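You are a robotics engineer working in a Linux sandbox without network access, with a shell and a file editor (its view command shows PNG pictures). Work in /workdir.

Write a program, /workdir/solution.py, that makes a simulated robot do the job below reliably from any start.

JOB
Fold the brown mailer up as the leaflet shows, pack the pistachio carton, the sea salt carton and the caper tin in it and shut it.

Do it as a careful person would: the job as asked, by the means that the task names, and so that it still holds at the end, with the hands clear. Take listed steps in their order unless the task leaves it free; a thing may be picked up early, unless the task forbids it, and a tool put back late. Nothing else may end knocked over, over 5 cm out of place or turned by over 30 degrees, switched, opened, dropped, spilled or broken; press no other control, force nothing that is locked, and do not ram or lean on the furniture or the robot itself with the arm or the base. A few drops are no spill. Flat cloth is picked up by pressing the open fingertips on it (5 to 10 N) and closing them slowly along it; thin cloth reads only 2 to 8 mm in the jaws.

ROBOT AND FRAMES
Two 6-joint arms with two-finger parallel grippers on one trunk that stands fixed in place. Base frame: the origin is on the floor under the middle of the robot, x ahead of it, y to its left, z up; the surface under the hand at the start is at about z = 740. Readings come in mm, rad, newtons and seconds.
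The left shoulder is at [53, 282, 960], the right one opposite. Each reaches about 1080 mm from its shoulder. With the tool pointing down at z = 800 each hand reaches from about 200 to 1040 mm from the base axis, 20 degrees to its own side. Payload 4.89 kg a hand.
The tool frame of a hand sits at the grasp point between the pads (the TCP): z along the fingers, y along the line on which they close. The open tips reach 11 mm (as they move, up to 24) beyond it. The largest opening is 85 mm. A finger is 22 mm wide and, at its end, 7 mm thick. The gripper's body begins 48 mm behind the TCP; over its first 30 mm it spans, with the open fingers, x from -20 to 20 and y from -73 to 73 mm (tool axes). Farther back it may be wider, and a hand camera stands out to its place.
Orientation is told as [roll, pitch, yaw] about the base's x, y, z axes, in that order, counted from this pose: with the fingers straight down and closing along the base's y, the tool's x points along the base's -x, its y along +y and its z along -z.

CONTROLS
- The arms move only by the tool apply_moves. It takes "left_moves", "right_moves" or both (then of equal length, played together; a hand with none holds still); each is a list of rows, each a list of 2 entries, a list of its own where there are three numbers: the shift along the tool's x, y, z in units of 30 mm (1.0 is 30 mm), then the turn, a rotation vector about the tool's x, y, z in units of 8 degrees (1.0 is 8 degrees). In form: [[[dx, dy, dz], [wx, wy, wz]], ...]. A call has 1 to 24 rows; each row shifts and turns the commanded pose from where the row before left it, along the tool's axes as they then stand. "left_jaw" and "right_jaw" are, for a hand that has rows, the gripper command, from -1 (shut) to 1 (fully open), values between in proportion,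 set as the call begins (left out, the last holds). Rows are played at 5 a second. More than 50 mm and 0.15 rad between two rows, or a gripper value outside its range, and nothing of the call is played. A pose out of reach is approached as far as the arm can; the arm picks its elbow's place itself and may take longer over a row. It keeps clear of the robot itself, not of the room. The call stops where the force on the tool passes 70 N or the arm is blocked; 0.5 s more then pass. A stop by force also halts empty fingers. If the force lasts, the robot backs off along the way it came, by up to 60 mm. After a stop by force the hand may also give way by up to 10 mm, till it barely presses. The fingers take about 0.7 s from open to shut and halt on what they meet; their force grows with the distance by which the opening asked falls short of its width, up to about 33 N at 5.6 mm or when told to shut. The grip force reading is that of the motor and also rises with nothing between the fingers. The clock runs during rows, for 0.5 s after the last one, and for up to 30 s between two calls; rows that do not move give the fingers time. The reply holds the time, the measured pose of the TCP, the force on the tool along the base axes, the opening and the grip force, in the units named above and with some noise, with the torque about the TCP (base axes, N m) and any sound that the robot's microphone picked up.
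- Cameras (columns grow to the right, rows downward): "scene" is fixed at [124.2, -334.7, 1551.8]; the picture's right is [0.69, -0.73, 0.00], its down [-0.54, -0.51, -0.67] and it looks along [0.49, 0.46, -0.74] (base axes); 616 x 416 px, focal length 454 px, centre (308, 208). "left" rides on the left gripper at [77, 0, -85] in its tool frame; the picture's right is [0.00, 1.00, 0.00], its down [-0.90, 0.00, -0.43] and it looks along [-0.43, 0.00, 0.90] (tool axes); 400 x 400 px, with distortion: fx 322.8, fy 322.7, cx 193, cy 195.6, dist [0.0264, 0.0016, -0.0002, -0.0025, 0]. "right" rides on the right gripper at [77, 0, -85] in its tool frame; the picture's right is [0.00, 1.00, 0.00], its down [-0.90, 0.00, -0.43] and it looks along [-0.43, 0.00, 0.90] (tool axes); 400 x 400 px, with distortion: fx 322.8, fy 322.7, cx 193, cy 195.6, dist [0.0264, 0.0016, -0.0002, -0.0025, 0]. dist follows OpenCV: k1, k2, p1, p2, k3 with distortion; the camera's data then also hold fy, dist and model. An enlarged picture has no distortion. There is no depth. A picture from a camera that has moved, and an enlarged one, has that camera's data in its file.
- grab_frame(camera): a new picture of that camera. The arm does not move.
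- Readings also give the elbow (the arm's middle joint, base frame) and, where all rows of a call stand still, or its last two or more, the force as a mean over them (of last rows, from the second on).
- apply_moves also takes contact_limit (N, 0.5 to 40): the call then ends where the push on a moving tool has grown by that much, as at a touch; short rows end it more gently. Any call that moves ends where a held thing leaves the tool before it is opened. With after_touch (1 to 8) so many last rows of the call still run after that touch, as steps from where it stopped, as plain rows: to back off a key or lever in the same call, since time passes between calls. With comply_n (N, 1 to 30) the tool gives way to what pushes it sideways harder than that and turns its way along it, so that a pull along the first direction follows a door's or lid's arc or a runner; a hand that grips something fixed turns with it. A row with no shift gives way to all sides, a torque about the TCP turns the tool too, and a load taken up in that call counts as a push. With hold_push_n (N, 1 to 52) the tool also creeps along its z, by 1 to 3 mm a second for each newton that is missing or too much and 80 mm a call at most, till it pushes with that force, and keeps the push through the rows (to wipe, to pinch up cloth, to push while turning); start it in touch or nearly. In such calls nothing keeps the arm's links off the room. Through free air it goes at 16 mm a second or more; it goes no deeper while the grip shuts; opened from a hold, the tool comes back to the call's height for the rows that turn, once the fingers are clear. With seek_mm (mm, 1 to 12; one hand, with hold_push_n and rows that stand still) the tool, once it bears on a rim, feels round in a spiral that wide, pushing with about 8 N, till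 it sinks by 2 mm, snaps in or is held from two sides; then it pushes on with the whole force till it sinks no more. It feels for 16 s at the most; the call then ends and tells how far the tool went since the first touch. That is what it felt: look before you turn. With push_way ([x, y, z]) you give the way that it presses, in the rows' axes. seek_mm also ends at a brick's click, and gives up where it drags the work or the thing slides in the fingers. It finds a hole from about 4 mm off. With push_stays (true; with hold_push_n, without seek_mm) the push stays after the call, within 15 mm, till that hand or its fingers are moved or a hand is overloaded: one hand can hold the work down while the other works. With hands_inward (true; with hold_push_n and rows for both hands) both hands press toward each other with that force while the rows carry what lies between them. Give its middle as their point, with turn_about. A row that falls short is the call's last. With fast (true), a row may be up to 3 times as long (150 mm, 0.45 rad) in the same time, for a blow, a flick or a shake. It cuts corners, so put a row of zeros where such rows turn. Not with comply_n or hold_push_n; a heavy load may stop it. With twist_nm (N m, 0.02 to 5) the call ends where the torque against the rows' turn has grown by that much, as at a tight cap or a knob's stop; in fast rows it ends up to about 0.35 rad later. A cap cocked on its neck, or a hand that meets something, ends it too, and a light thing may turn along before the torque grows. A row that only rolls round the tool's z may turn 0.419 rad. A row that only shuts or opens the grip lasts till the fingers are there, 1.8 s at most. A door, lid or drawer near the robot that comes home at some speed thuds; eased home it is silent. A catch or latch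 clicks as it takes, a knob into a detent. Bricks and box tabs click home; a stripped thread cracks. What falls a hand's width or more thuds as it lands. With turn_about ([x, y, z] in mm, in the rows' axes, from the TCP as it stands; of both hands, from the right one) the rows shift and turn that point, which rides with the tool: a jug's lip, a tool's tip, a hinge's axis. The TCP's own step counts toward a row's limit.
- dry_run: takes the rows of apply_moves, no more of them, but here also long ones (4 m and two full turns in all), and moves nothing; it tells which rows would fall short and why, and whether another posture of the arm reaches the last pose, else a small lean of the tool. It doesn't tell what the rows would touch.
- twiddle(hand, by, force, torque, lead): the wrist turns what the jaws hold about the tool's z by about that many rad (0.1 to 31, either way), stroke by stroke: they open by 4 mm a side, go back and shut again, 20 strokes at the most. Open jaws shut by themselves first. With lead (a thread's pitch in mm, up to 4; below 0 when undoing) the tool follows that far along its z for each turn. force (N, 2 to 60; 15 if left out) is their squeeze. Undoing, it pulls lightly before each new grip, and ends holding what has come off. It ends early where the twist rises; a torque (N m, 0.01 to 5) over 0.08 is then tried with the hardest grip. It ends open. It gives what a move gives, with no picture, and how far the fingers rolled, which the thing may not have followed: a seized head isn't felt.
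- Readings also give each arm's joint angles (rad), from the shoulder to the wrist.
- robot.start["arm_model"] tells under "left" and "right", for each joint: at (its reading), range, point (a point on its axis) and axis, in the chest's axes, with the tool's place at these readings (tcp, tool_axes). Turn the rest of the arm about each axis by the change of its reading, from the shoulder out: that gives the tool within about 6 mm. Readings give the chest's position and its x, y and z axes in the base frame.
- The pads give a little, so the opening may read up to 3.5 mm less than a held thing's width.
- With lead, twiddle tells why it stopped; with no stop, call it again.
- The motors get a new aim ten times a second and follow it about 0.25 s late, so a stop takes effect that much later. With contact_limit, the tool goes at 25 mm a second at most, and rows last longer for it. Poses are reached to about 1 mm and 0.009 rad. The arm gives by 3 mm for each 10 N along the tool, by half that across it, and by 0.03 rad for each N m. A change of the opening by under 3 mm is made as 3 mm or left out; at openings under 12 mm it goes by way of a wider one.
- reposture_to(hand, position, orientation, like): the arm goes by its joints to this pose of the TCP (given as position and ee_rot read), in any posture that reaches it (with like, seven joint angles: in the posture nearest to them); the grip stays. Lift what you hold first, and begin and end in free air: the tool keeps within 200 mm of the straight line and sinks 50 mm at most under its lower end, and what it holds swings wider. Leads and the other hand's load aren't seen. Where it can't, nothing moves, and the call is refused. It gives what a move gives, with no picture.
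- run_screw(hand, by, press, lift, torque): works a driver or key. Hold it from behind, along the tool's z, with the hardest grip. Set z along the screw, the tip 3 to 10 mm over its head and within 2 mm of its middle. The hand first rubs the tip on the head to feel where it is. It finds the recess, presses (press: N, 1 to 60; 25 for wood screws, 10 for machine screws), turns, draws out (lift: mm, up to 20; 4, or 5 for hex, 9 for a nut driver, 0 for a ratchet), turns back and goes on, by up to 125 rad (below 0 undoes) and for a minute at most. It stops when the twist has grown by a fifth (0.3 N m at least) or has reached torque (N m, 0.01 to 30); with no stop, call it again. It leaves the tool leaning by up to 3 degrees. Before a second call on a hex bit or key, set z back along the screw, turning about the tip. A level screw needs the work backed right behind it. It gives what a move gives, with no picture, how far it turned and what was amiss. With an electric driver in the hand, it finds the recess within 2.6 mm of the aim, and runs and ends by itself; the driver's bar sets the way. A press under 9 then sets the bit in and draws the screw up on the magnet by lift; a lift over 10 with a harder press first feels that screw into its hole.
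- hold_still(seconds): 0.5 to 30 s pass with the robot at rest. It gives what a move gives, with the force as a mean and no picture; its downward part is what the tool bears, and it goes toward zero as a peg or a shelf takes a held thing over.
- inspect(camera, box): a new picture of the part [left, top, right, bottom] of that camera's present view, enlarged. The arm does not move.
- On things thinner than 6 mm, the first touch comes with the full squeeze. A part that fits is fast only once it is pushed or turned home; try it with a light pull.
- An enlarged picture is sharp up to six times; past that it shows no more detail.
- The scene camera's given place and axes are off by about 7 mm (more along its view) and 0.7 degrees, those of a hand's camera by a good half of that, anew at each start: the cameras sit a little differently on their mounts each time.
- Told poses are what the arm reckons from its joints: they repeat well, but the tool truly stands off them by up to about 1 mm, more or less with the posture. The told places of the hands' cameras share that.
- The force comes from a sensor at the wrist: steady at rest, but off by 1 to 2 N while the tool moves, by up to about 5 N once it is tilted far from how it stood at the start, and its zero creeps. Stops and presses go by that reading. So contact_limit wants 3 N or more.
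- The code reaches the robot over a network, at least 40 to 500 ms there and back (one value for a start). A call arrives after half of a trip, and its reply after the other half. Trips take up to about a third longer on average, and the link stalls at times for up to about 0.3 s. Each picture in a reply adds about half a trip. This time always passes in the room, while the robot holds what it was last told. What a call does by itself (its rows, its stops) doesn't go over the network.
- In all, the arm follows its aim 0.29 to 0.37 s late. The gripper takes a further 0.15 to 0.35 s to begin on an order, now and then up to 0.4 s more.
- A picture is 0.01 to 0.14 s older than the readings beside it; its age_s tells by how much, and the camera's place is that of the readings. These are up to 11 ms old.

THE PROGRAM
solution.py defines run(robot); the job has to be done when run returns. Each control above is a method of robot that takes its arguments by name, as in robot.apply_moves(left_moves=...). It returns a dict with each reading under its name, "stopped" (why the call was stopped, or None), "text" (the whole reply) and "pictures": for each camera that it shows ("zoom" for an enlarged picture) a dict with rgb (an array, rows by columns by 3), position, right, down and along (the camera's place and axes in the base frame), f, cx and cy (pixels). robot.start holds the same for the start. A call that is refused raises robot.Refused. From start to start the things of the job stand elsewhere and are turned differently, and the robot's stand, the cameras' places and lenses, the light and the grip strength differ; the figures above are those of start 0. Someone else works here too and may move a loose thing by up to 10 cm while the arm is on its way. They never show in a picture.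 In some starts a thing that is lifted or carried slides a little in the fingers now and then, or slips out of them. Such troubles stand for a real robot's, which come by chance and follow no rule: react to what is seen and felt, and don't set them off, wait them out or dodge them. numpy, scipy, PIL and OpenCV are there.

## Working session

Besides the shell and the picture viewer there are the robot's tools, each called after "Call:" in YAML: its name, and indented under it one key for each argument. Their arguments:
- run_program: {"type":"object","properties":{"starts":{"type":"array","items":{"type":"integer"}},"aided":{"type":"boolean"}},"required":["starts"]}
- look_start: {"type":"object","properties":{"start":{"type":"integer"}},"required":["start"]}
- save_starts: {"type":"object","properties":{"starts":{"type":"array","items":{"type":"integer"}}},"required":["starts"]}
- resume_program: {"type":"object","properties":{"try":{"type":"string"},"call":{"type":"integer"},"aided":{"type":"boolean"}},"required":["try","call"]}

Start 0 reads:
time_s: 0.0
left_position: [670.7, 256.7, 1007.8]
left_ee_rot: [0.0, 0.0, 0.0]
left_wrist_force: [0.0, 0.0, 0.0]
left_moment: [0.0, 0.0, 0.0]
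left_finger_gap: 85.1
left_grasp_force: 0.0
left_joint angles: [0.047, 0.34, 0.0, 1.518, 1.857, 1.571, 0.047]
left_elbow: [200.9, 406.1, 1361.0]
right_position: [554.4, -228.6, 1066.9]
right_ee_rot: [-0.001, 0.0, 0.0]
right_wrist_force: [0.0, 0.0, 0.0]
right_moment: [0.0, 0.0, 0.0]
right_finger_gap: 85.1
right_grasp_force: 0.1
right_joint angles: [0.115, 0.066, 0.0, 1.696, 1.763, 1.573, 0.113]
right_elbow: [86.9, -410.1, 1384.1]
chest position: [0.2, -0.0, 960.1]
chest axes: [[1.0, 0.0, 0.0], [0.0, 1.0, 0.0], [0.0, 0.0, 1.0]]
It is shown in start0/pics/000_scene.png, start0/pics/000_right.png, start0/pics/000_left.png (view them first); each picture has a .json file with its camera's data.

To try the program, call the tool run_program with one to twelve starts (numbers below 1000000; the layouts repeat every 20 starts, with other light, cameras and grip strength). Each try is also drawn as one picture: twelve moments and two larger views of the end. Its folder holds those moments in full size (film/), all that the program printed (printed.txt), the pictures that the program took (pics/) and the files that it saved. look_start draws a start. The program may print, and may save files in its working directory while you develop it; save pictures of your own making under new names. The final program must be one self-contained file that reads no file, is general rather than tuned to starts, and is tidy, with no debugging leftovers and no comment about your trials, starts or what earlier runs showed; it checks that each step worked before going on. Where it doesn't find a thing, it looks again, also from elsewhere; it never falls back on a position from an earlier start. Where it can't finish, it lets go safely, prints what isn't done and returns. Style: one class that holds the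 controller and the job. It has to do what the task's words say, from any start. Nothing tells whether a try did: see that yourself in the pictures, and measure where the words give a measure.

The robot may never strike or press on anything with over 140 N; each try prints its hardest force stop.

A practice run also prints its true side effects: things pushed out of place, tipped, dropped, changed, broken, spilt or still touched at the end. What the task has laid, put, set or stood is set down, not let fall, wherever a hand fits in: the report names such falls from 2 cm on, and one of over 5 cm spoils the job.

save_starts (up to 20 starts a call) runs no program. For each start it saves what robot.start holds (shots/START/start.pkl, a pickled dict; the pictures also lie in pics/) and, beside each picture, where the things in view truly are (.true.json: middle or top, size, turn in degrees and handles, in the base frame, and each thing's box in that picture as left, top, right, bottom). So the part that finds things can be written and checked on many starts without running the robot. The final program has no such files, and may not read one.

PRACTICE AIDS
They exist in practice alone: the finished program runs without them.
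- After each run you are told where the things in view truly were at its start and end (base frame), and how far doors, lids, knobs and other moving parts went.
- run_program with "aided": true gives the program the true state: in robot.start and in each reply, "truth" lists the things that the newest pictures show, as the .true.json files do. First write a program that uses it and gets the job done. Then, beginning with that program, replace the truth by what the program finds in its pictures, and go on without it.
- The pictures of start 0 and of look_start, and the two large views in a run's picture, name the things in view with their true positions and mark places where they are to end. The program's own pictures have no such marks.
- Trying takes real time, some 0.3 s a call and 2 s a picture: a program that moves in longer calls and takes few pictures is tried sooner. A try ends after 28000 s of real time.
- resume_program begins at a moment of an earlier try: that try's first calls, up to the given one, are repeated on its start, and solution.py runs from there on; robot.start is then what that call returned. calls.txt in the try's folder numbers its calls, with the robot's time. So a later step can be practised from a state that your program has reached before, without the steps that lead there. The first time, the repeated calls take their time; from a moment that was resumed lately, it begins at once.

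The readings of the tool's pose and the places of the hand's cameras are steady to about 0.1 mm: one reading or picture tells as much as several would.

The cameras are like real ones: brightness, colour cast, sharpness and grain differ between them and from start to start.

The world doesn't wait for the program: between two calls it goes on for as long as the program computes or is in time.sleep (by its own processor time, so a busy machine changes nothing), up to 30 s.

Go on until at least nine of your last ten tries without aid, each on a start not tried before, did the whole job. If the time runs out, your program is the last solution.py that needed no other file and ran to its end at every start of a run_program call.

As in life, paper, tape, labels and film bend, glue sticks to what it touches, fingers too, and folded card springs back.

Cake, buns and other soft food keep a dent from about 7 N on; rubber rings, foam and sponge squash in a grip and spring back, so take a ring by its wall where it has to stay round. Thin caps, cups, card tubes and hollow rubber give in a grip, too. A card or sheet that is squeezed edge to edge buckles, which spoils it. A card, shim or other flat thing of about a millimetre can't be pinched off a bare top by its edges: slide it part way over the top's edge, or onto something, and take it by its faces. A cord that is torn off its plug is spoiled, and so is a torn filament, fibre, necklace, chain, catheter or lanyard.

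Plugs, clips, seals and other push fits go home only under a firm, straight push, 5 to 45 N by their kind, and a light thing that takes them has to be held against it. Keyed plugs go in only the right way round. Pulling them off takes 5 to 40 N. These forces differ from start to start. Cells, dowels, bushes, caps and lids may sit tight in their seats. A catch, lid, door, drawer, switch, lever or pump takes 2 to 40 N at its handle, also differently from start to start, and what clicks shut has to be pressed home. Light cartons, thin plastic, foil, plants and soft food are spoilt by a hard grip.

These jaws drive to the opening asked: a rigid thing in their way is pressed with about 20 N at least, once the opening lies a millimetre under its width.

```bash
cd /workdir; ls -laR . | head -50; cat start0/pics/*.json; nproc; python3 --version
```

```text
.:
total 16
drwxr-xr-x  4 agent agent 4096 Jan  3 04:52 .
drwxr-xr-x 22 root  root  4096 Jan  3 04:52 ..
drwxr-xr-x  2 agent agent 4096 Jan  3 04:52 pics
drwxr-xr-x  3 agent agent 4096 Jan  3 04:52 start0

./pics:
total 8
drwxr-xr-x 2 agent agent 4096 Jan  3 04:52 .
drwxr-xr-x 4 agent agent 4096 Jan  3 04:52 ..

./start0:
total 12
drwxr-xr-x 3 agent agent 4096 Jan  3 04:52 .
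drwxr-xr-x 4 agent agent 4096 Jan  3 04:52 ..
drwxr-xr-x 2 agent agent 4096 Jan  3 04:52 pics

./start0/pics:
total 916
drwxr-xr-x 2 agent agent   4096 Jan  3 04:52 .
drwxr-xr-x 3 agent agent   4096 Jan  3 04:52 ..
-rw-r--r-- 1 agent agent    271 Jan  1  1970 000_left.json
-rw-r--r-- 1 agent agent 231001 Jan  1  1970 000_left.png
-rw-r--r-- 1 agent agent    272 Jan  1  1970 000_right.json
-rw-r--r-- 1 agent agent 232413 Jan  1  1970 000_right.png
-rw-r--r-- 1 agent agent    196 Jan  1  1970 000_scene.json
-rw-r--r-- 1 agent agent 446917 Jan  1  1970 000_scene.png
{"position": [593.3, 257.4, 1093.4], "right": [0.0011, 1.0, -0.0013], "down": [0.902, -0.0005, 0.4317], "along": [0.4317, -0.0016, -0.902], "f": 322.8, "cx": 193.0, "cy": 195.6, "fy": 322.7, "dist": [0.0264, 0.0016, -0.0002, -0.0025, 0], "model": "radial", "age_s": 0.03}{"position": [477.8, -228.3, 1151.2], "right": [0.0007, 1.0, -0.0022], "down": [0.902, 0.0003, 0.4318], "along": [0.4318, -0.0023, -0.902], "f": 322.8, "cx": 193.0, "cy": 195.6, "fy": 322.7, "dist": [0.0264, 0.0016, -0.0002, -0.0025, 0], "model": "radial", "age_s": 0.038}{"position": [124.2, -334.7, 1551.8], "right": [0.6856, -0.728, 0.0], "down": [-0.5406, -0.5091, -0.6698], "along": [0.4876, 0.4592, -0.7426], "f": 454.4, "cx": 308.0, "cy": 208.0, "age_s": 0.074}2
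Python 3.13.15
```

View /workdir/start0/pics/000_scene.png

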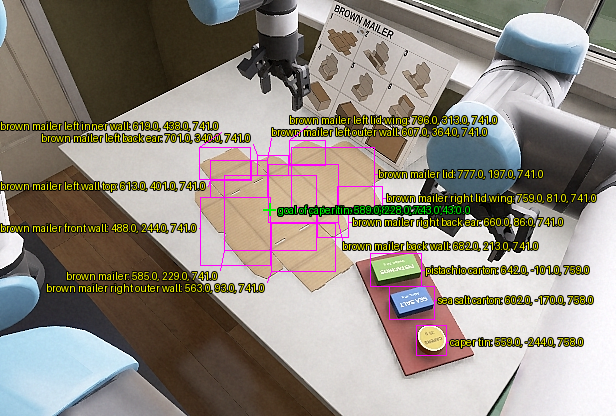

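View /workdir/start0/pics/000_right.png

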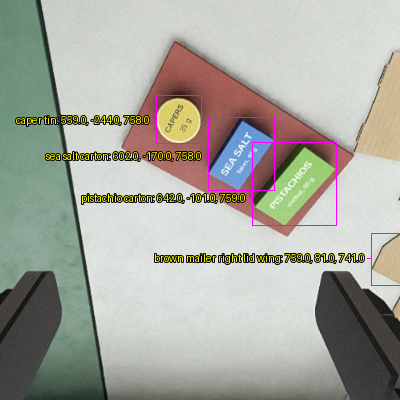

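View /workdir/start0/pics/000_left.png

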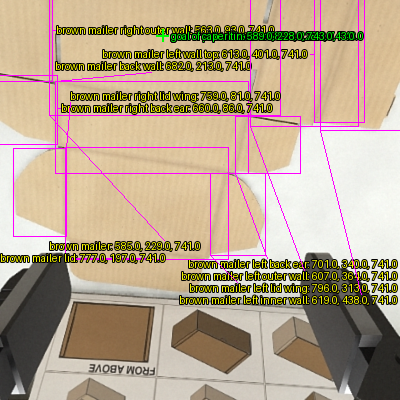

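Call:
save_starts:
  starts: [0,1,2,3,4,5,6,7,8,9,10,11,12,13,14,15,16,17,18,19]

```text
shots/0: start.pkl, pics/000_scene.true.json, pics/000_right.true.json, pics/000_left.true.json
shots/1: start.pkl, pics/000_scene.true.json, pics/000_right.true.json, pics/000_left.true.json
shots/2: start.pkl, pics/000_scene.true.json, pics/000_right.true.json, pics/000_left.true.json
shots/3: start.pkl, pics/000_scene.true.json, pics/000_right.true.json, pics/000_left.true.json
shots/4: start.pkl, pics/000_scene.true.json, pics/000_right.true.json, pics/000_left.true.json
shots/5: start.pkl, pics/000_scene.true.json, pics/000_right.true.json, pics/000_left.true.json
shots/6: start.pkl, pics/000_scene.true.json, pics/000_right.true.json, pics/000_left.true.json
shots/7: start.pkl, pics/000_scene.true.json, pics/000_right.true.json, pics/000_left.true.json
shots/8: start.pkl, pics/000_scene.true.json, pics/000_right.true.json, pics/000_left.true.json
shots/9: start.pkl, pics/000_scene.true.json, pics/000_right.true.json, pics/000_left.true.json
shots/10: start.pkl, pics/000_scene.true.json, pics/000_right.true.json, pics/000_left.true.json
shots/11: start.pkl, pics/000_scene.true.json, pics/000_right.true.json, pics/000_left.true.json
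shots/12: start.pkl, pics/000_scene.true.json, pics/000_right.true.json, pics/000_left.true.json
shots/13: start.pkl, pics/000_scene.true.json, pics/000_right.true.json, pics/000_left.true.json
shots/14: start.pkl, pics/000_scene.true.json, pics/000_right.true.json, pics/000_left.true.json
shots/15: start.pkl, pics/000_scene.true.json, pics/000_right.true.json, pics/000_left.true.json
shots/16: start.pkl, pics/000_scene.true.json, pics/000_right.true.json, pics/000_left.true.json
shots/17: start.pkl, pics/000_scene.true.json, pics/000_right.true.json, pics/000_left.true.json
shots/18: start.pkl, pics/000_scene.true.json, pics/000_right.true.json, pics/000_left.true.json
shots/19: start.pkl, pics/000_scene.true.json, pics/000_right.true.json, pics/000_left.true.json
```

```bash
cd /workdir; ls -R shots/0; python3 -c "
import json
d=json.load(open('shots/0/pics/000_scene.true.json'))
print(type(d))
for t in (d if isinstance(d,list) else d.items()): print(t)
import pickle
s=pickle.load(open('shots/0/start.pkl','rb'))
for k,v in s.items():
    if k!='pictures': print(k,':',v)
for k,v in s['pictures'].items(): print(k,{a:b for a,b in v.items() if a!='rgb'})
"; pip list 2>/dev/null
```

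```text
shots/0:
pics
start.pkl

shots/0/pics:
000_left.json
000_left.png
000_left.true.json
000_right.json
000_right.png
000_right.true.json
000_scene.json
000_scene.png
000_scene.true.json
<class 'dict'>
('time_s', 0.0)
('things', [{'name': 'brown mailer', 'centre': [585.0, 229.0, 741.0], 'size': [206.0, 128.0, 3.0], 'yaw': -99.0, 'tilt': 0, 'foot_top_z': [740.0, 743.0], 'box': [224, 175, 316, 250]}, {'name': 'pistachio carton', 'centre': [642.0, -101.0, 759.0], 'size': [95.0, 50.0, 22.0], 'yaw': 147.0, 'tilt': 0, 'foot_top_z': [748.0, 770.0], 'box': [370, 253, 421, 286]}, {'name': 'brown mailer inside', 'top': [589.0, 228.0, 743.0], 'size': [162.0, 101.0], 'yaw': -99.0}, {'name': 'sea salt carton', 'centre': [602.0, -170.0, 758.0], 'size': [75.0, 45.0, 20.0], 'yaw': 150.0, 'tilt': 0, 'foot_top_z': [748.0, 768.0], 'box': [389, 286, 434, 319]}, {'name': 'caper tin', 'centre': [559.0, -244.0, 758.0], 'size': [52.0, 52.0, 20.0], 'yaw': 150.0, 'tilt': 0, 'foot_top_z': [748.0, 768.0], 'box': [416, 325, 446, 355]}, {'name': 'brown mailer back wall', 'centre': [682.0, 213.0, 741.0], 'moves': 'turns', 'axis': [-0.16, -0.99, 0.0], 'pivot': [648.0, 218.0, 741.0], 'now': -0.0, 'shut_open': [90.0, 0.0], 'box': [268, 164, 338, 222]}, {'name': 'brown mailer left back ear', 'centre': [701.0, 340.0, 741.0], 'handles': [[701.0, 364.0, 741.0]], 'moves': 'turns', 'axis': [0.99, -0.16, 0.0], 'pivot': [698.0, 311.0, 741.0], 'now': 0.0, 'shut_open': [90.0, 0.0], 'box': [257, 155, 288, 175]}, {'name': 'brown mailer lid', 'centre': [777.0, 197.0, 741.0], 'moves': 'turns', 'axis': [-0.16, -0.99, 0.0], 'pivot': [715.0, 207.0, 741.0], 'now': 0.0, 'shut_open': [90.0, 0.0], 'box': [291, 147, 374, 207]}, {'name': 'brown mailer left outer wall', 'centre': [607.0, 364.0, 741.0], 'moves': 'turns', 'axis':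 [0.99, -0.16, 0.0], 'pivot': [601.0, 331.0, 741.0], 'now': 0.0, 'shut_open': [90.0, 0.0], 'box': [210, 160, 267, 197]}, {'name': 'brown mailer left lid wing', 'centre': [796.0, 313.0, 741.0], 'handles': [[813.0, 336.0, 741.0]], 'moves': 'turns', 'axis': [0.99, -0.16, 0.0], 'pivot': [790.0, 289.0, 741.0], 'now': 0.0, 'shut_open': [90.0, 0.0], 'box': [289, 140, 325, 165]}, {'name': 'brown mailer left wall top', 'centre': [613.0, 401.0, 741.0], 'moves': 'turns', 'axis': [0.99, -0.16, 0.0], 'pivot': [612.0, 398.0, 741.0], 'now': 0.0, 'shut_open': [90.0, 0.0], 'box': [210, 160, 251, 180]}, {'name': 'brown mailer right back ear', 'centre': [660.0, 86.0, 741.0], 'handles': [[652.0, 64.0, 741.0]], 'moves': 'turns', 'axis': [-0.99, 0.16, 0.0], 'pivot': [666.0, 114.0, 741.0], 'now': 0.0, 'shut_open': [90.0, 0.0], 'box': [317, 210, 348, 237]}, {'name': 'brown mailer front wall', 'centre': [488.0, 244.0, 741.0], 'moves': 'turns', 'axis': [0.16, 0.99, 0.0], 'pivot': [522.0, 239.0, 741.0], 'now': 0.0, 'shut_open': [90.0, 0.0], 'box': [200, 197, 270, 265]}, {'name': 'brown mailer left inner wall', 'centre': [619.0, 438.0, 741.0], 'handles': [[623.0, 463.0, 741.0]], 'moves': 'turns', 'axis': [0.99, -0.16, 0.0], 'pivot': [613.0, 404.0, 741.0], 'now': 0.0, 'shut_open': [90.0, 0.0], 'box': [199, 147, 250, 179]}, {'name': 'brown mailer right outer wall', 'centre': [563.0, 93.0, 741.0], 'moves': 'turns', 'axis': [-0.99, 0.16, 0.0], 'pivot': [568.0, 127.0, 741.0], 'now': 0.0, 'shut_open': [90.0, 0.0], 'box': [271, 223, 335, 271]}, {'name': 'brown mailer right lid wing', 'centre': [759.0, 81.0, 741.0], 'handles': [[768.0, 54.0, 741.0]], 'moves': 'turns', 'axis': [-0.99, 0.16, 0.0], 'pivot': [760.0, 107.0, 741.0], 'now': 0.0, 'shut_open': [90.0, 0.0], 'box': [337, 186, 382, 213]}])
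stopped : None
text : time_s: 0.0
left_position: [670.7, 256.7, 1007.8]
left_ee_rot: [0.0, 0.0, 0.0]
left_wrist_force: [0.0, 0.0, 0.0]
left_moment: [0.0, 0.0, 0.0]
left_finger_gap: 85.1
left_grasp_force: 0.0
left_joint angles: [0.047, 0.34, 0.0, 1.518, 1.857, 1.571, 0.047]
left_elbow: [200.9, 406.1, 1361.0]
right_position: [554.4, -228.6, 1066.9]
right_ee_rot: [-0.001, 0.0, 0.0]
right_wrist_force: [0.0, 0.0, 0.0]
right_moment: [0.0, 0.0, 0.0]
right_finger_gap: 85.1
right_grasp_force: 0.1
right_joint angles: [0.115, 0.066, 0.0, 1.696, 1.763, 1.573, 0.113]
right_elbow: [86.9, -410.1, 1384.1]
chest position: [0.2, -0.0, 960.1]
chest axes: [[1.0, 0.0, 0.0], [0.0, 1.0, 0.0], [0.0, 0.0, 1.0]]
time_s : 0.0
left_position : [670.7, 256.7, 1007.8]
left_ee_rot : [0.0, 0.0, 0.0]
left_wrist_force : [0.0, 0.0, 0.0]
left_moment : [0.0, 0.0, 0.0]
left_finger_gap : 85.1
left_grasp_force : 0.0
left_joint angles : [0.047, 0.34, 0.0, 1.518, 1.857, 1.571, 0.047]
left_elbow : [200.9, 406.1, 1361.0]
right_position : [554.4, -228.6, 1066.9]
right_ee_rot : [-0.001, 0.0, 0.0]
right_wrist_force : [0.0, 0.0, 0.0]
right_moment : [0.0, 0.0, 0.0]
right_finger_gap : 85.1
right_grasp_force : 0.1
right_joint angles : [0.115, 0.066, 0.0, 1.696, 1.763, 1.573, 0.113]
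right_elbow : [86.9, -410.1, 1384.1]
chest position : [0.2, -0.0, 960.1]
chest axes : [[1.0, 0.0, 0.0], [0.0, 1.0, 0.0], [0.0, 0.0, 1.0]]
arm_model : {'left': {'at': [0.04747, 0.33999, 0.0, 1.51774, 1.85773, 1.57062, 0.04747], 'range': [[-2.96706, 2.96706], [-1.65806, 1.95477], [0.0, 0.0], [0.03491, 2.86234], [-1.15192, 4.76475], [-2.96706, 2.96706], [-3.05433, 3.05433]], 'point': [[60.0, 420.0, 0.0], [53.5, 282.2, 0.0], [53.5, 282.2, 0.0], [201.2, 406.3, 400.7], [576.8, 388.5, 289.7], [570.8, 261.6, 289.7], [670.7, 256.8, 189.7]], 'axis': [[0.0, 0.0, -1.0], [0.0474, 0.9989, 0.0], [0.0, 0.0, 0.0], [0.0474, 0.9989, 0.0], [-0.0474, -0.9989, 0.0], [0.9989, -0.0474, 0.0], [0.0001, 0.0002, 1.0]], 'slides': [False, False, False, False, False, False, False], 'tcp': [670.6, 256.8, 47.7], 'tool_axes': [[-1.0, -0.0001, 0.0001], [-0.0001, 1.0, -0.0002], [-0.0001, -0.0002, -1.0]]}, 'right': {'at': [0.11449, 0.06685, 0.0, 1.69663, 1.76313, 1.57184, 0.11414], 'range': [[-2.96706, 2.96706], [-1.65806, 1.95477], [0.0, 0.0], [0.03491, 2.86234], [-1.15192, 4.76475], [-2.96706, 2.96706], [-3.05433, 3.05433]], 'point': [[60.0, -420.0, 0.0], [44.2, -282.9, 0.0], [44.2, -282.9, 0.0], [87.4, -409.8, 424.1], [469.6, -365.9, 349.0], [455.1, -239.7, 349.0], [554.5, -228.4, 249.0]], 'axis': [[0.0, 0.0, 1.0], [-0.1142, 0.9935, 0.0], [0.0, 0.0, 0.0], [-0.1142, 0.9935, 0.0], [0.1142, -0.9935, 0.0], [-0.9935, -0.1142, 0.0001], [0.0, -0.001, -1.0]], 'slides': [False, False, False, False, False, False, False], 'tcp': [554.5, -228.5, 107.0], 'tool_axes': [[-1.0, -0.0003, 0.0], [-0.0003, 1.0, -0.001], [0.0, -0.001, -1.0]]}}
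scene {'position': array([ 124.2, -334.7, 1551.8]), 'right': array([ 0.6856, -0.728 ,  0.    ]), 'down': array([-0.5406, -0.5091, -0.6698]), 'along': array([ 0.4876,  0.4592, -0.7426]), 'f': 454.4, 'cx': 308.0, 'cy': 208.0, 'age_s': 0.074}
right {'position': array([ 477.8, -228.3, 1151.2]), 'right': array([ 7.0e-04,  1.0e+00, -2.2e-03]), 'down': array([9.020e-01, 3.000e-04, 4.318e-01]), 'along': array([ 0.4318, -0.0023, -0.902 ]), 'f': 322.8, 'cx': 193.0, 'cy': 195.6, 'fy': 322.7, 'dist': array([ 0.0264,  0.0016, -0.0002, -0.0025,  0.    ]), 'model': 'radial', 'age_s': 0.038}
left {'position': array([ 593.3,  257.4, 1093.4]), 'right': array([ 0.0011,  1.    , -0.0013]), 'down': array([ 9.020e-01, -5.000e-04,  4.317e-01]), 'along': array([ 0.4317, -0.0016, -0.902 ]), 'f': 322.8, 'cx': 193.0, 'cy': 195.6, 'fy': 322.7, 'dist': array([ 0.0264,  0.0016, -0.0002, -0.0025,  0.    ]), 'model': 'radial', 'age_s': 0.03}
```

View /workdir/shots/0/pics/000_scene.png

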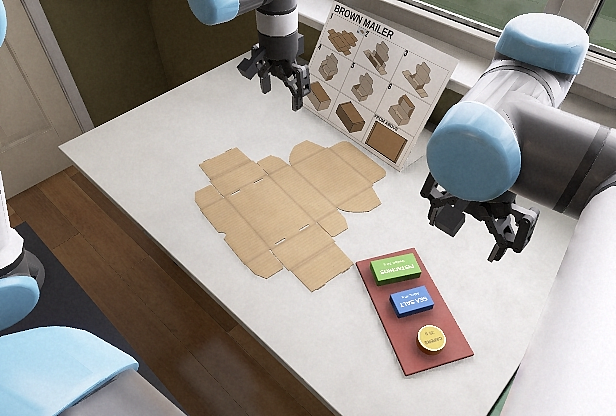

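```bash
cd /workdir; mkdir -p tmp; cat > tmp/mont.py <<'E'
from PIL import Image
import json
for part in range(2):
    W=Image.new('RGB',(616*3,416*4))
    for i in range(10):
        W.paste(Image.open(f'shots/{i+10*part}/pics/000_scene.png'),((i%3)*616,(i//3)*416))
    W.save(f'tmp/m{part}.png')
import pickle
for i in range(20):
    th={}
    for c in ['scene','left','right']:
        for t in json.load(open(f'shots/{i}/pics/000_{c}.true.json'))['things']: th[t['name']]=t
    s=pickle.load(open(f'shots/{i}/start.pkl','rb'))
    print(i,[(n.split()[0][:4],th[n].get('centre',th[n].get('top')),th[n]['size'],th[n]['yaw']) for n in ['brown mailer','brown mailer inside','pistachio carton','sea salt carton','caper tin'] if n in th])
    print('    ',[n for n in th if not n.startswith('brown mailer')][3:], s['left_position'],s['right_position'],s['chest position'],s['pictures']['scene']['position'])
E
python3 tmp/mont.py
```

```text
0 [('brow', [585.0, 229.0, 741.0], [206.0, 128.0, 3.0], -99.0), ('brow', [589.0, 228.0, 743.0], [162.0, 101.0], -99.0), ('pist', [642.0, -101.0, 759.0], [95.0, 50.0, 22.0], 147.0), ('sea', [602.0, -170.0, 758.0], [75.0, 45.0, 20.0], 150.0), ('cape', [559.0, -244.0, 758.0], [52.0, 52.0, 20.0], 150.0)]
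     [] [670.7, 256.7, 1007.8] [554.4, -228.6, 1066.9] [0.2, -0.0, 960.1] [ 124.2 -334.7 1551.8]
1 [('brow', [469.0, 190.0, 741.0], [206.0, 128.0, 3.0], -121.0), ('brow', [472.0, 188.0, 743.0], [162.0, 101.0], -121.0), ('pist', [459.0, -162.0, 759.0], [95.0, 50.0, 22.0], -144.0), ('sea', [509.0, -224.0, 758.0], [75.0, 45.0, 20.0], -141.0), ('cape', [563.0, -291.0, 758.0], [52.0, 52.0, 20.0], -141.0)]
     ['red parts board'] [518.8, 210.7, 1017.8] [527.6, -190.0, 996.4] [0.2, -0.1, 960.0] [  -8.   882.1 1710.8]
2 [('brow', [501.0, 102.0, 741.0], [206.0, 128.0, 3.0], -97.0), ('brow', [505.0, 101.0, 743.0], [162.0, 101.0], -97.0), ('pist', [604.0, -171.0, 759.0], [95.0, 50.0, 22.0], 152.0), ('sea', [571.0, -243.0, 758.0], [75.0, 45.0, 20.0], 155.0), ('cape', [535.0, -321.0, 758.0], [52.0, 52.0, 20.0], 155.0)]
     ['red parts board'] [548.7, 114.4, 991.4] [572.9, -288.6, 1005.9] [0.0, -0.1, 959.9] [ 186.8  608.1 1461.2]
3 [('brow', [445.0, 192.0, 741.0], [206.0, 128.0, 3.0], -99.0), ('brow', [449.0, 192.0, 743.0], [162.0, 101.0], -99.0), ('pist', [485.0, -274.0, 759.0], [95.0, 50.0, 22.0], 69.0), ('sea', [409.0, -250.0, 758.0], [75.0, 45.0, 20.0], 72.0), ('cape', [328.0, -224.0, 758.0], [52.0, 52.0, 20.0], 72.0)]
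     ['mailer leaflet', 'red parts board'] [654.5, 207.9, 999.3] [679.6, -291.3, 980.8] [0.1, -0.0, 960.0] [  96.5 1038.6 1682.4]
4 [('brow', [471.0, 173.0, 741.0], [206.0, 128.0, 3.0], 128.0), ('brow', [468.0, 171.0, 743.0], [162.0, 101.0], 128.0), ('pist', [517.0, -265.0, 759.0], [95.0, 50.0, 22.0], -48.0), ('sea', [573.0, -208.0, 758.0], [75.0, 45.0, 20.0], -44.0), ('cape', [632.0, -147.0, 758.0], [52.0, 52.0, 20.0], -44.0)]
     ['red parts board', 'mailer leaflet'] [609.3, 236.5, 1015.8] [648.8, -290.4, 1031.1] [-0.1, -0.0, 960.0] [   4.8 -637.6 1371.9]
5 [('brow', [588.0, 268.0, 741.0], [206.0, 128.0, 3.0], -84.0), ('brow', [592.0, 268.0, 743.0], [162.0, 101.0], -84.0), ('pist', [502.0, -208.0, 759.0], [95.0, 50.0, 22.0], -54.0), ('sea', [564.0, -157.0, 758.0], [75.0, 45.0, 20.0], -51.0), ('cape', [630.0, -103.0, 758.0], [52.0, 52.0, 20.0], -51.0)]
     ['red parts board'] [669.4, 358.7, 976.9] [546.7, -123.1, 1020.8] [0.0, 0.1, 960.1] [ 497.4  857.2 1414. ]
6 [('brow', [515.0, 249.0, 741.0], [206.0, 128.0, 3.0], -102.0), ('brow', [518.0, 248.0, 743.0], [162.0, 101.0], -102.0), ('pist', [566.0, -114.0, 759.0], [95.0, 50.0, 22.0], -121.0), ('sea', [637.0, -152.0, 758.0], [75.0, 45.0, 20.0], -118.0), ('cape', [712.0, -192.0, 758.0], [52.0, 52.0, 20.0], -118.0)]
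     ['red parts board'] [652.8, 284.3, 983.7] [646.5, -252.1, 1017.5] [0.2, -0.1, 959.9] [ 263.2 -314.7 1605.9]
7 [('brow', [459.0, 185.0, 741.0], [206.0, 128.0, 3.0], -94.0), ('brow', [463.0, 185.0, 743.0], [162.0, 101.0], -94.0), ('pist', [478.0, -195.0, 759.0], [95.0, 50.0, 22.0], -120.0), ('sea', [550.0, -231.0, 758.0], [75.0, 45.0, 20.0], -117.0), ('cape', [626.0, -269.0, 758.0], [52.0, 52.0, 20.0], -117.0)]
     ['red parts board', 'mailer leaflet'] [643.1, 247.2, 1047.9] [669.3, -243.2, 1001.4] [0.0, -0.2, 959.9] [ 341.3 1074.8 1581.1]
8 [('brow', [512.0, 212.0, 741.0], [206.0, 128.0, 3.0], -93.0), ('brow', [516.0, 212.0, 743.0], [162.0, 101.0], -93.0), ('pist', [619.0, -320.0, 759.0], [95.0, 50.0, 22.0], 28.0), ('sea', [577.0, -252.0, 758.0], [75.0, 45.0, 20.0], 31.0), ('cape', [533.0, -179.0, 758.0], [52.0, 52.0, 20.0], 31.0)]
     ['red parts board'] [516.9, 216.8, 1058.2] [592.6, -268.3, 1062.2] [-0.0, -0.1, 960.0] [ 563.   726.8 1526.6]
9 [('brow', [502.0, 193.0, 741.0], [206.0, 128.0, 3.0], -28.0), ('brow', [504.0, 197.0, 743.0], [162.0, 101.0], -28.0), ('pist', [541.0, -163.0, 759.0], [95.0, 50.0, 22.0], -68.0), ('sea', [614.0, -129.0, 758.0], [75.0, 45.0, 20.0], -65.0), ('cape', [690.0, -92.0, 758.0], [52.0, 52.0, 20.0], -65.0)]
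     ['red parts board', 'mailer leaflet'] [661.3, 386.3, 1025.2] [516.9, -217.7, 1020.0] [0.0, 0.0, 959.9] [ 308.4  784.6 1426.9]
10 [('brow', [488.0, 144.0, 741.0], [206.0, 128.0, 3.0], -55.0), ('brow', [492.0, 147.0, 743.0], [162.0, 101.0], -55.0), ('pist', [543.0, -327.0, 759.0], [95.0, 50.0, 22.0], -11.0), ('sea', [554.0, -248.0, 758.0], [75.0, 45.0, 20.0], -8.0), ('cape', [566.0, -164.0, 758.0], [52.0, 52.0, 20.0], -8.0)]
     ['red parts board', 'vinegar cruet'] [536.5, 162.2, 1017.1] [647.0, -383.3, 978.5] [-0.1, 0.0, 960.0] [ 170.7  647.3 1463.4]
11 [('brow', [406.0, 187.0, 741.0], [206.0, 128.0, 3.0], -90.0), ('brow', [410.0, 187.0, 743.0], [162.0, 101.0], -90.0), ('pist', [340.0, -145.0, 759.0], [95.0, 50.0, 22.0], -143.0), ('sea', [392.0, -206.0, 758.0], [75.0, 45.0, 20.0], -139.0), ('cape', [447.0, -271.0, 758.0], [52.0, 52.0, 20.0], -139.0)]
     ['mailer leaflet', 'red parts board', 'vinegar cruet'] [693.6, 292.9, 1031.6] [638.8, -267.9, 995.4] [-0.1, -0.2, 960.0] [  53.5  754.5 1376.6]
12 [('brow', [460.0, 101.0, 741.0], [206.0, 128.0, 3.0], -81.0), ('brow', [464.0, 102.0, 743.0], [162.0, 101.0], -81.0), ('pist', [529.0, -312.0, 759.0], [95.0, 50.0, 22.0], -44.0), ('sea', [581.0, -251.0, 758.0], [75.0, 45.0, 20.0], -41.0), ('cape', [637.0, -187.0, 758.0], [52.0, 52.0, 20.0], -41.0)]
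     ['red parts board'] [599.7, 143.9, 1040.6] [578.3, -289.7, 989.4] [-0.0, 0.0, 960.0] [ 185.6 -442.5 1608.7]
13 [('brow', [434.0, 198.0, 741.0], [206.0, 128.0, 3.0], 24.0), ('brow', [432.0, 202.0, 743.0], [162.0, 101.0], 24.0), ('pist', [452.0, -61.0, 759.0], [95.0, 50.0, 22.0], -120.0), ('sea', [524.0, -97.0, 758.0], [75.0, 45.0, 20.0], -117.0), ('cape', [600.0, -135.0, 758.0], [52.0, 52.0, 20.0], -117.0)]
     ['red parts board', 'mailer leaflet'] [597.9, 269.7, 999.8] [634.1, -195.6, 997.6] [-0.1, 0.0, 960.3] [ 454.4 1257.4 1581.5]
14 [('brow', [494.0, 209.0, 741.0], [206.0, 128.0, 3.0], -27.0), ('brow', [496.0, 213.0, 743.0], [162.0, 101.0], -27.0), ('pist', [555.0, -258.0, 759.0], [95.0, 50.0, 22.0], 36.0), ('sea', [505.0, -196.0, 758.0], [75.0, 45.0, 20.0], 39.0), ('cape', [451.0, -130.0, 758.0], [52.0, 52.0, 20.0], 39.0)]
     ['mailer leaflet', 'red parts board', 'vinegar cruet', 'salt shaker'] [709.4, 241.7, 993.1] [609.3, -312.8, 981.0] [0.0, -0.0, 960.0] [ 286.2  904.3 1369.7]
15 [('brow', [557.0, 102.0, 741.0], [206.0, 128.0, 3.0], -73.0), ('brow', [561.0, 104.0, 743.0], [162.0, 101.0], -73.0), ('pist', [750.0, -250.0, 759.0], [95.0, 50.0, 22.0], 122.0), ('sea', [685.0, -296.0, 758.0], [75.0, 45.0, 20.0], 125.0), ('cape', [615.0, -345.0, 758.0], [52.0, 52.0, 20.0], 125.0)]
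     ['red parts board', 'salt shaker', 'vinegar cruet', 'oil cruet'] [547.9, 118.0, 1079.6] [612.9, -419.6, 1046.8] [-0.3, -0.0, 959.9] [ 225.5 -437.9 1695.7]
16 [('brow', [429.0, 128.0, 741.0], [206.0, 128.0, 3.0], -86.0), ('brow', [433.0, 129.0, 743.0], [162.0, 101.0], -86.0), ('pist', [285.0, -318.0, 759.0], [95.0, 50.0, 22.0], -84.0), ('sea', [364.0, -305.0, 758.0], [75.0, 45.0, 20.0], -81.0), ('cape', [448.0, -292.0, 758.0], [52.0, 52.0, 20.0], -81.0)]
     ['red parts board'] [551.9, 98.5, 980.0] [459.1, -394.9, 1016.0] [0.1, -0.2, 960.1] [ 244.9 1063.8 1569.2]
17 [('brow', [464.0, 216.0, 741.0], [206.0, 128.0, 3.0], -101.0), ('brow', [468.0, 215.0, 743.0], [162.0, 101.0], -101.0), ('pist', [553.0, -169.0, 759.0], [95.0, 50.0, 22.0], 116.0), ('sea', [483.0, -208.0, 758.0], [75.0, 45.0, 20.0], 119.0), ('cape', [409.0, -249.0, 758.0], [52.0, 52.0, 20.0], 119.0)]
     ['red parts board'] [664.2, 346.7, 1057.6] [577.7, -189.8, 1000.7] [-0.2, -0.1, 960.1] [ 342.8 1188.6 1556.6]
18 [('brow', [423.0, 251.0, 741.0], [206.0, 128.0, 3.0], -136.0), ('brow', [426.0, 248.0, 743.0], [162.0, 101.0], -136.0), ('pist', [422.0, -182.0, 759.0], [95.0, 50.0, 22.0], 22.0), ('sea', [388.0, -110.0, 758.0], [75.0, 45.0, 20.0], 25.0), ('cape', [352.0, -33.0, 758.0], [52.0, 52.0, 20.0], 25.0)]
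     ['mailer leaflet', 'red parts board'] [672.8, 359.7, 1031.4] [554.2, -82.5, 1053.6] [-0.0, 0.0, 959.9] [  14.8 1114.5 1583.3]
19 [('brow', [383.0, 235.0, 741.0], [206.0, 128.0, 3.0], -68.0), ('brow', [387.0, 236.0, 743.0], [162.0, 101.0], -68.0), ('pist', [442.0, -154.0, 759.0], [95.0, 50.0, 22.0], -154.0), ('sea', [481.0, -224.0, 758.0], [75.0, 45.0, 20.0], -151.0), ('cape', [523.0, -298.0, 758.0], [52.0, 52.0, 20.0], -151.0)]
     ['red parts board'] [516.0, 219.1, 1057.3] [556.3, -208.1, 992.8] [0.1, 0.1, 959.9] [ 316.5  766.3 1534.5]
```

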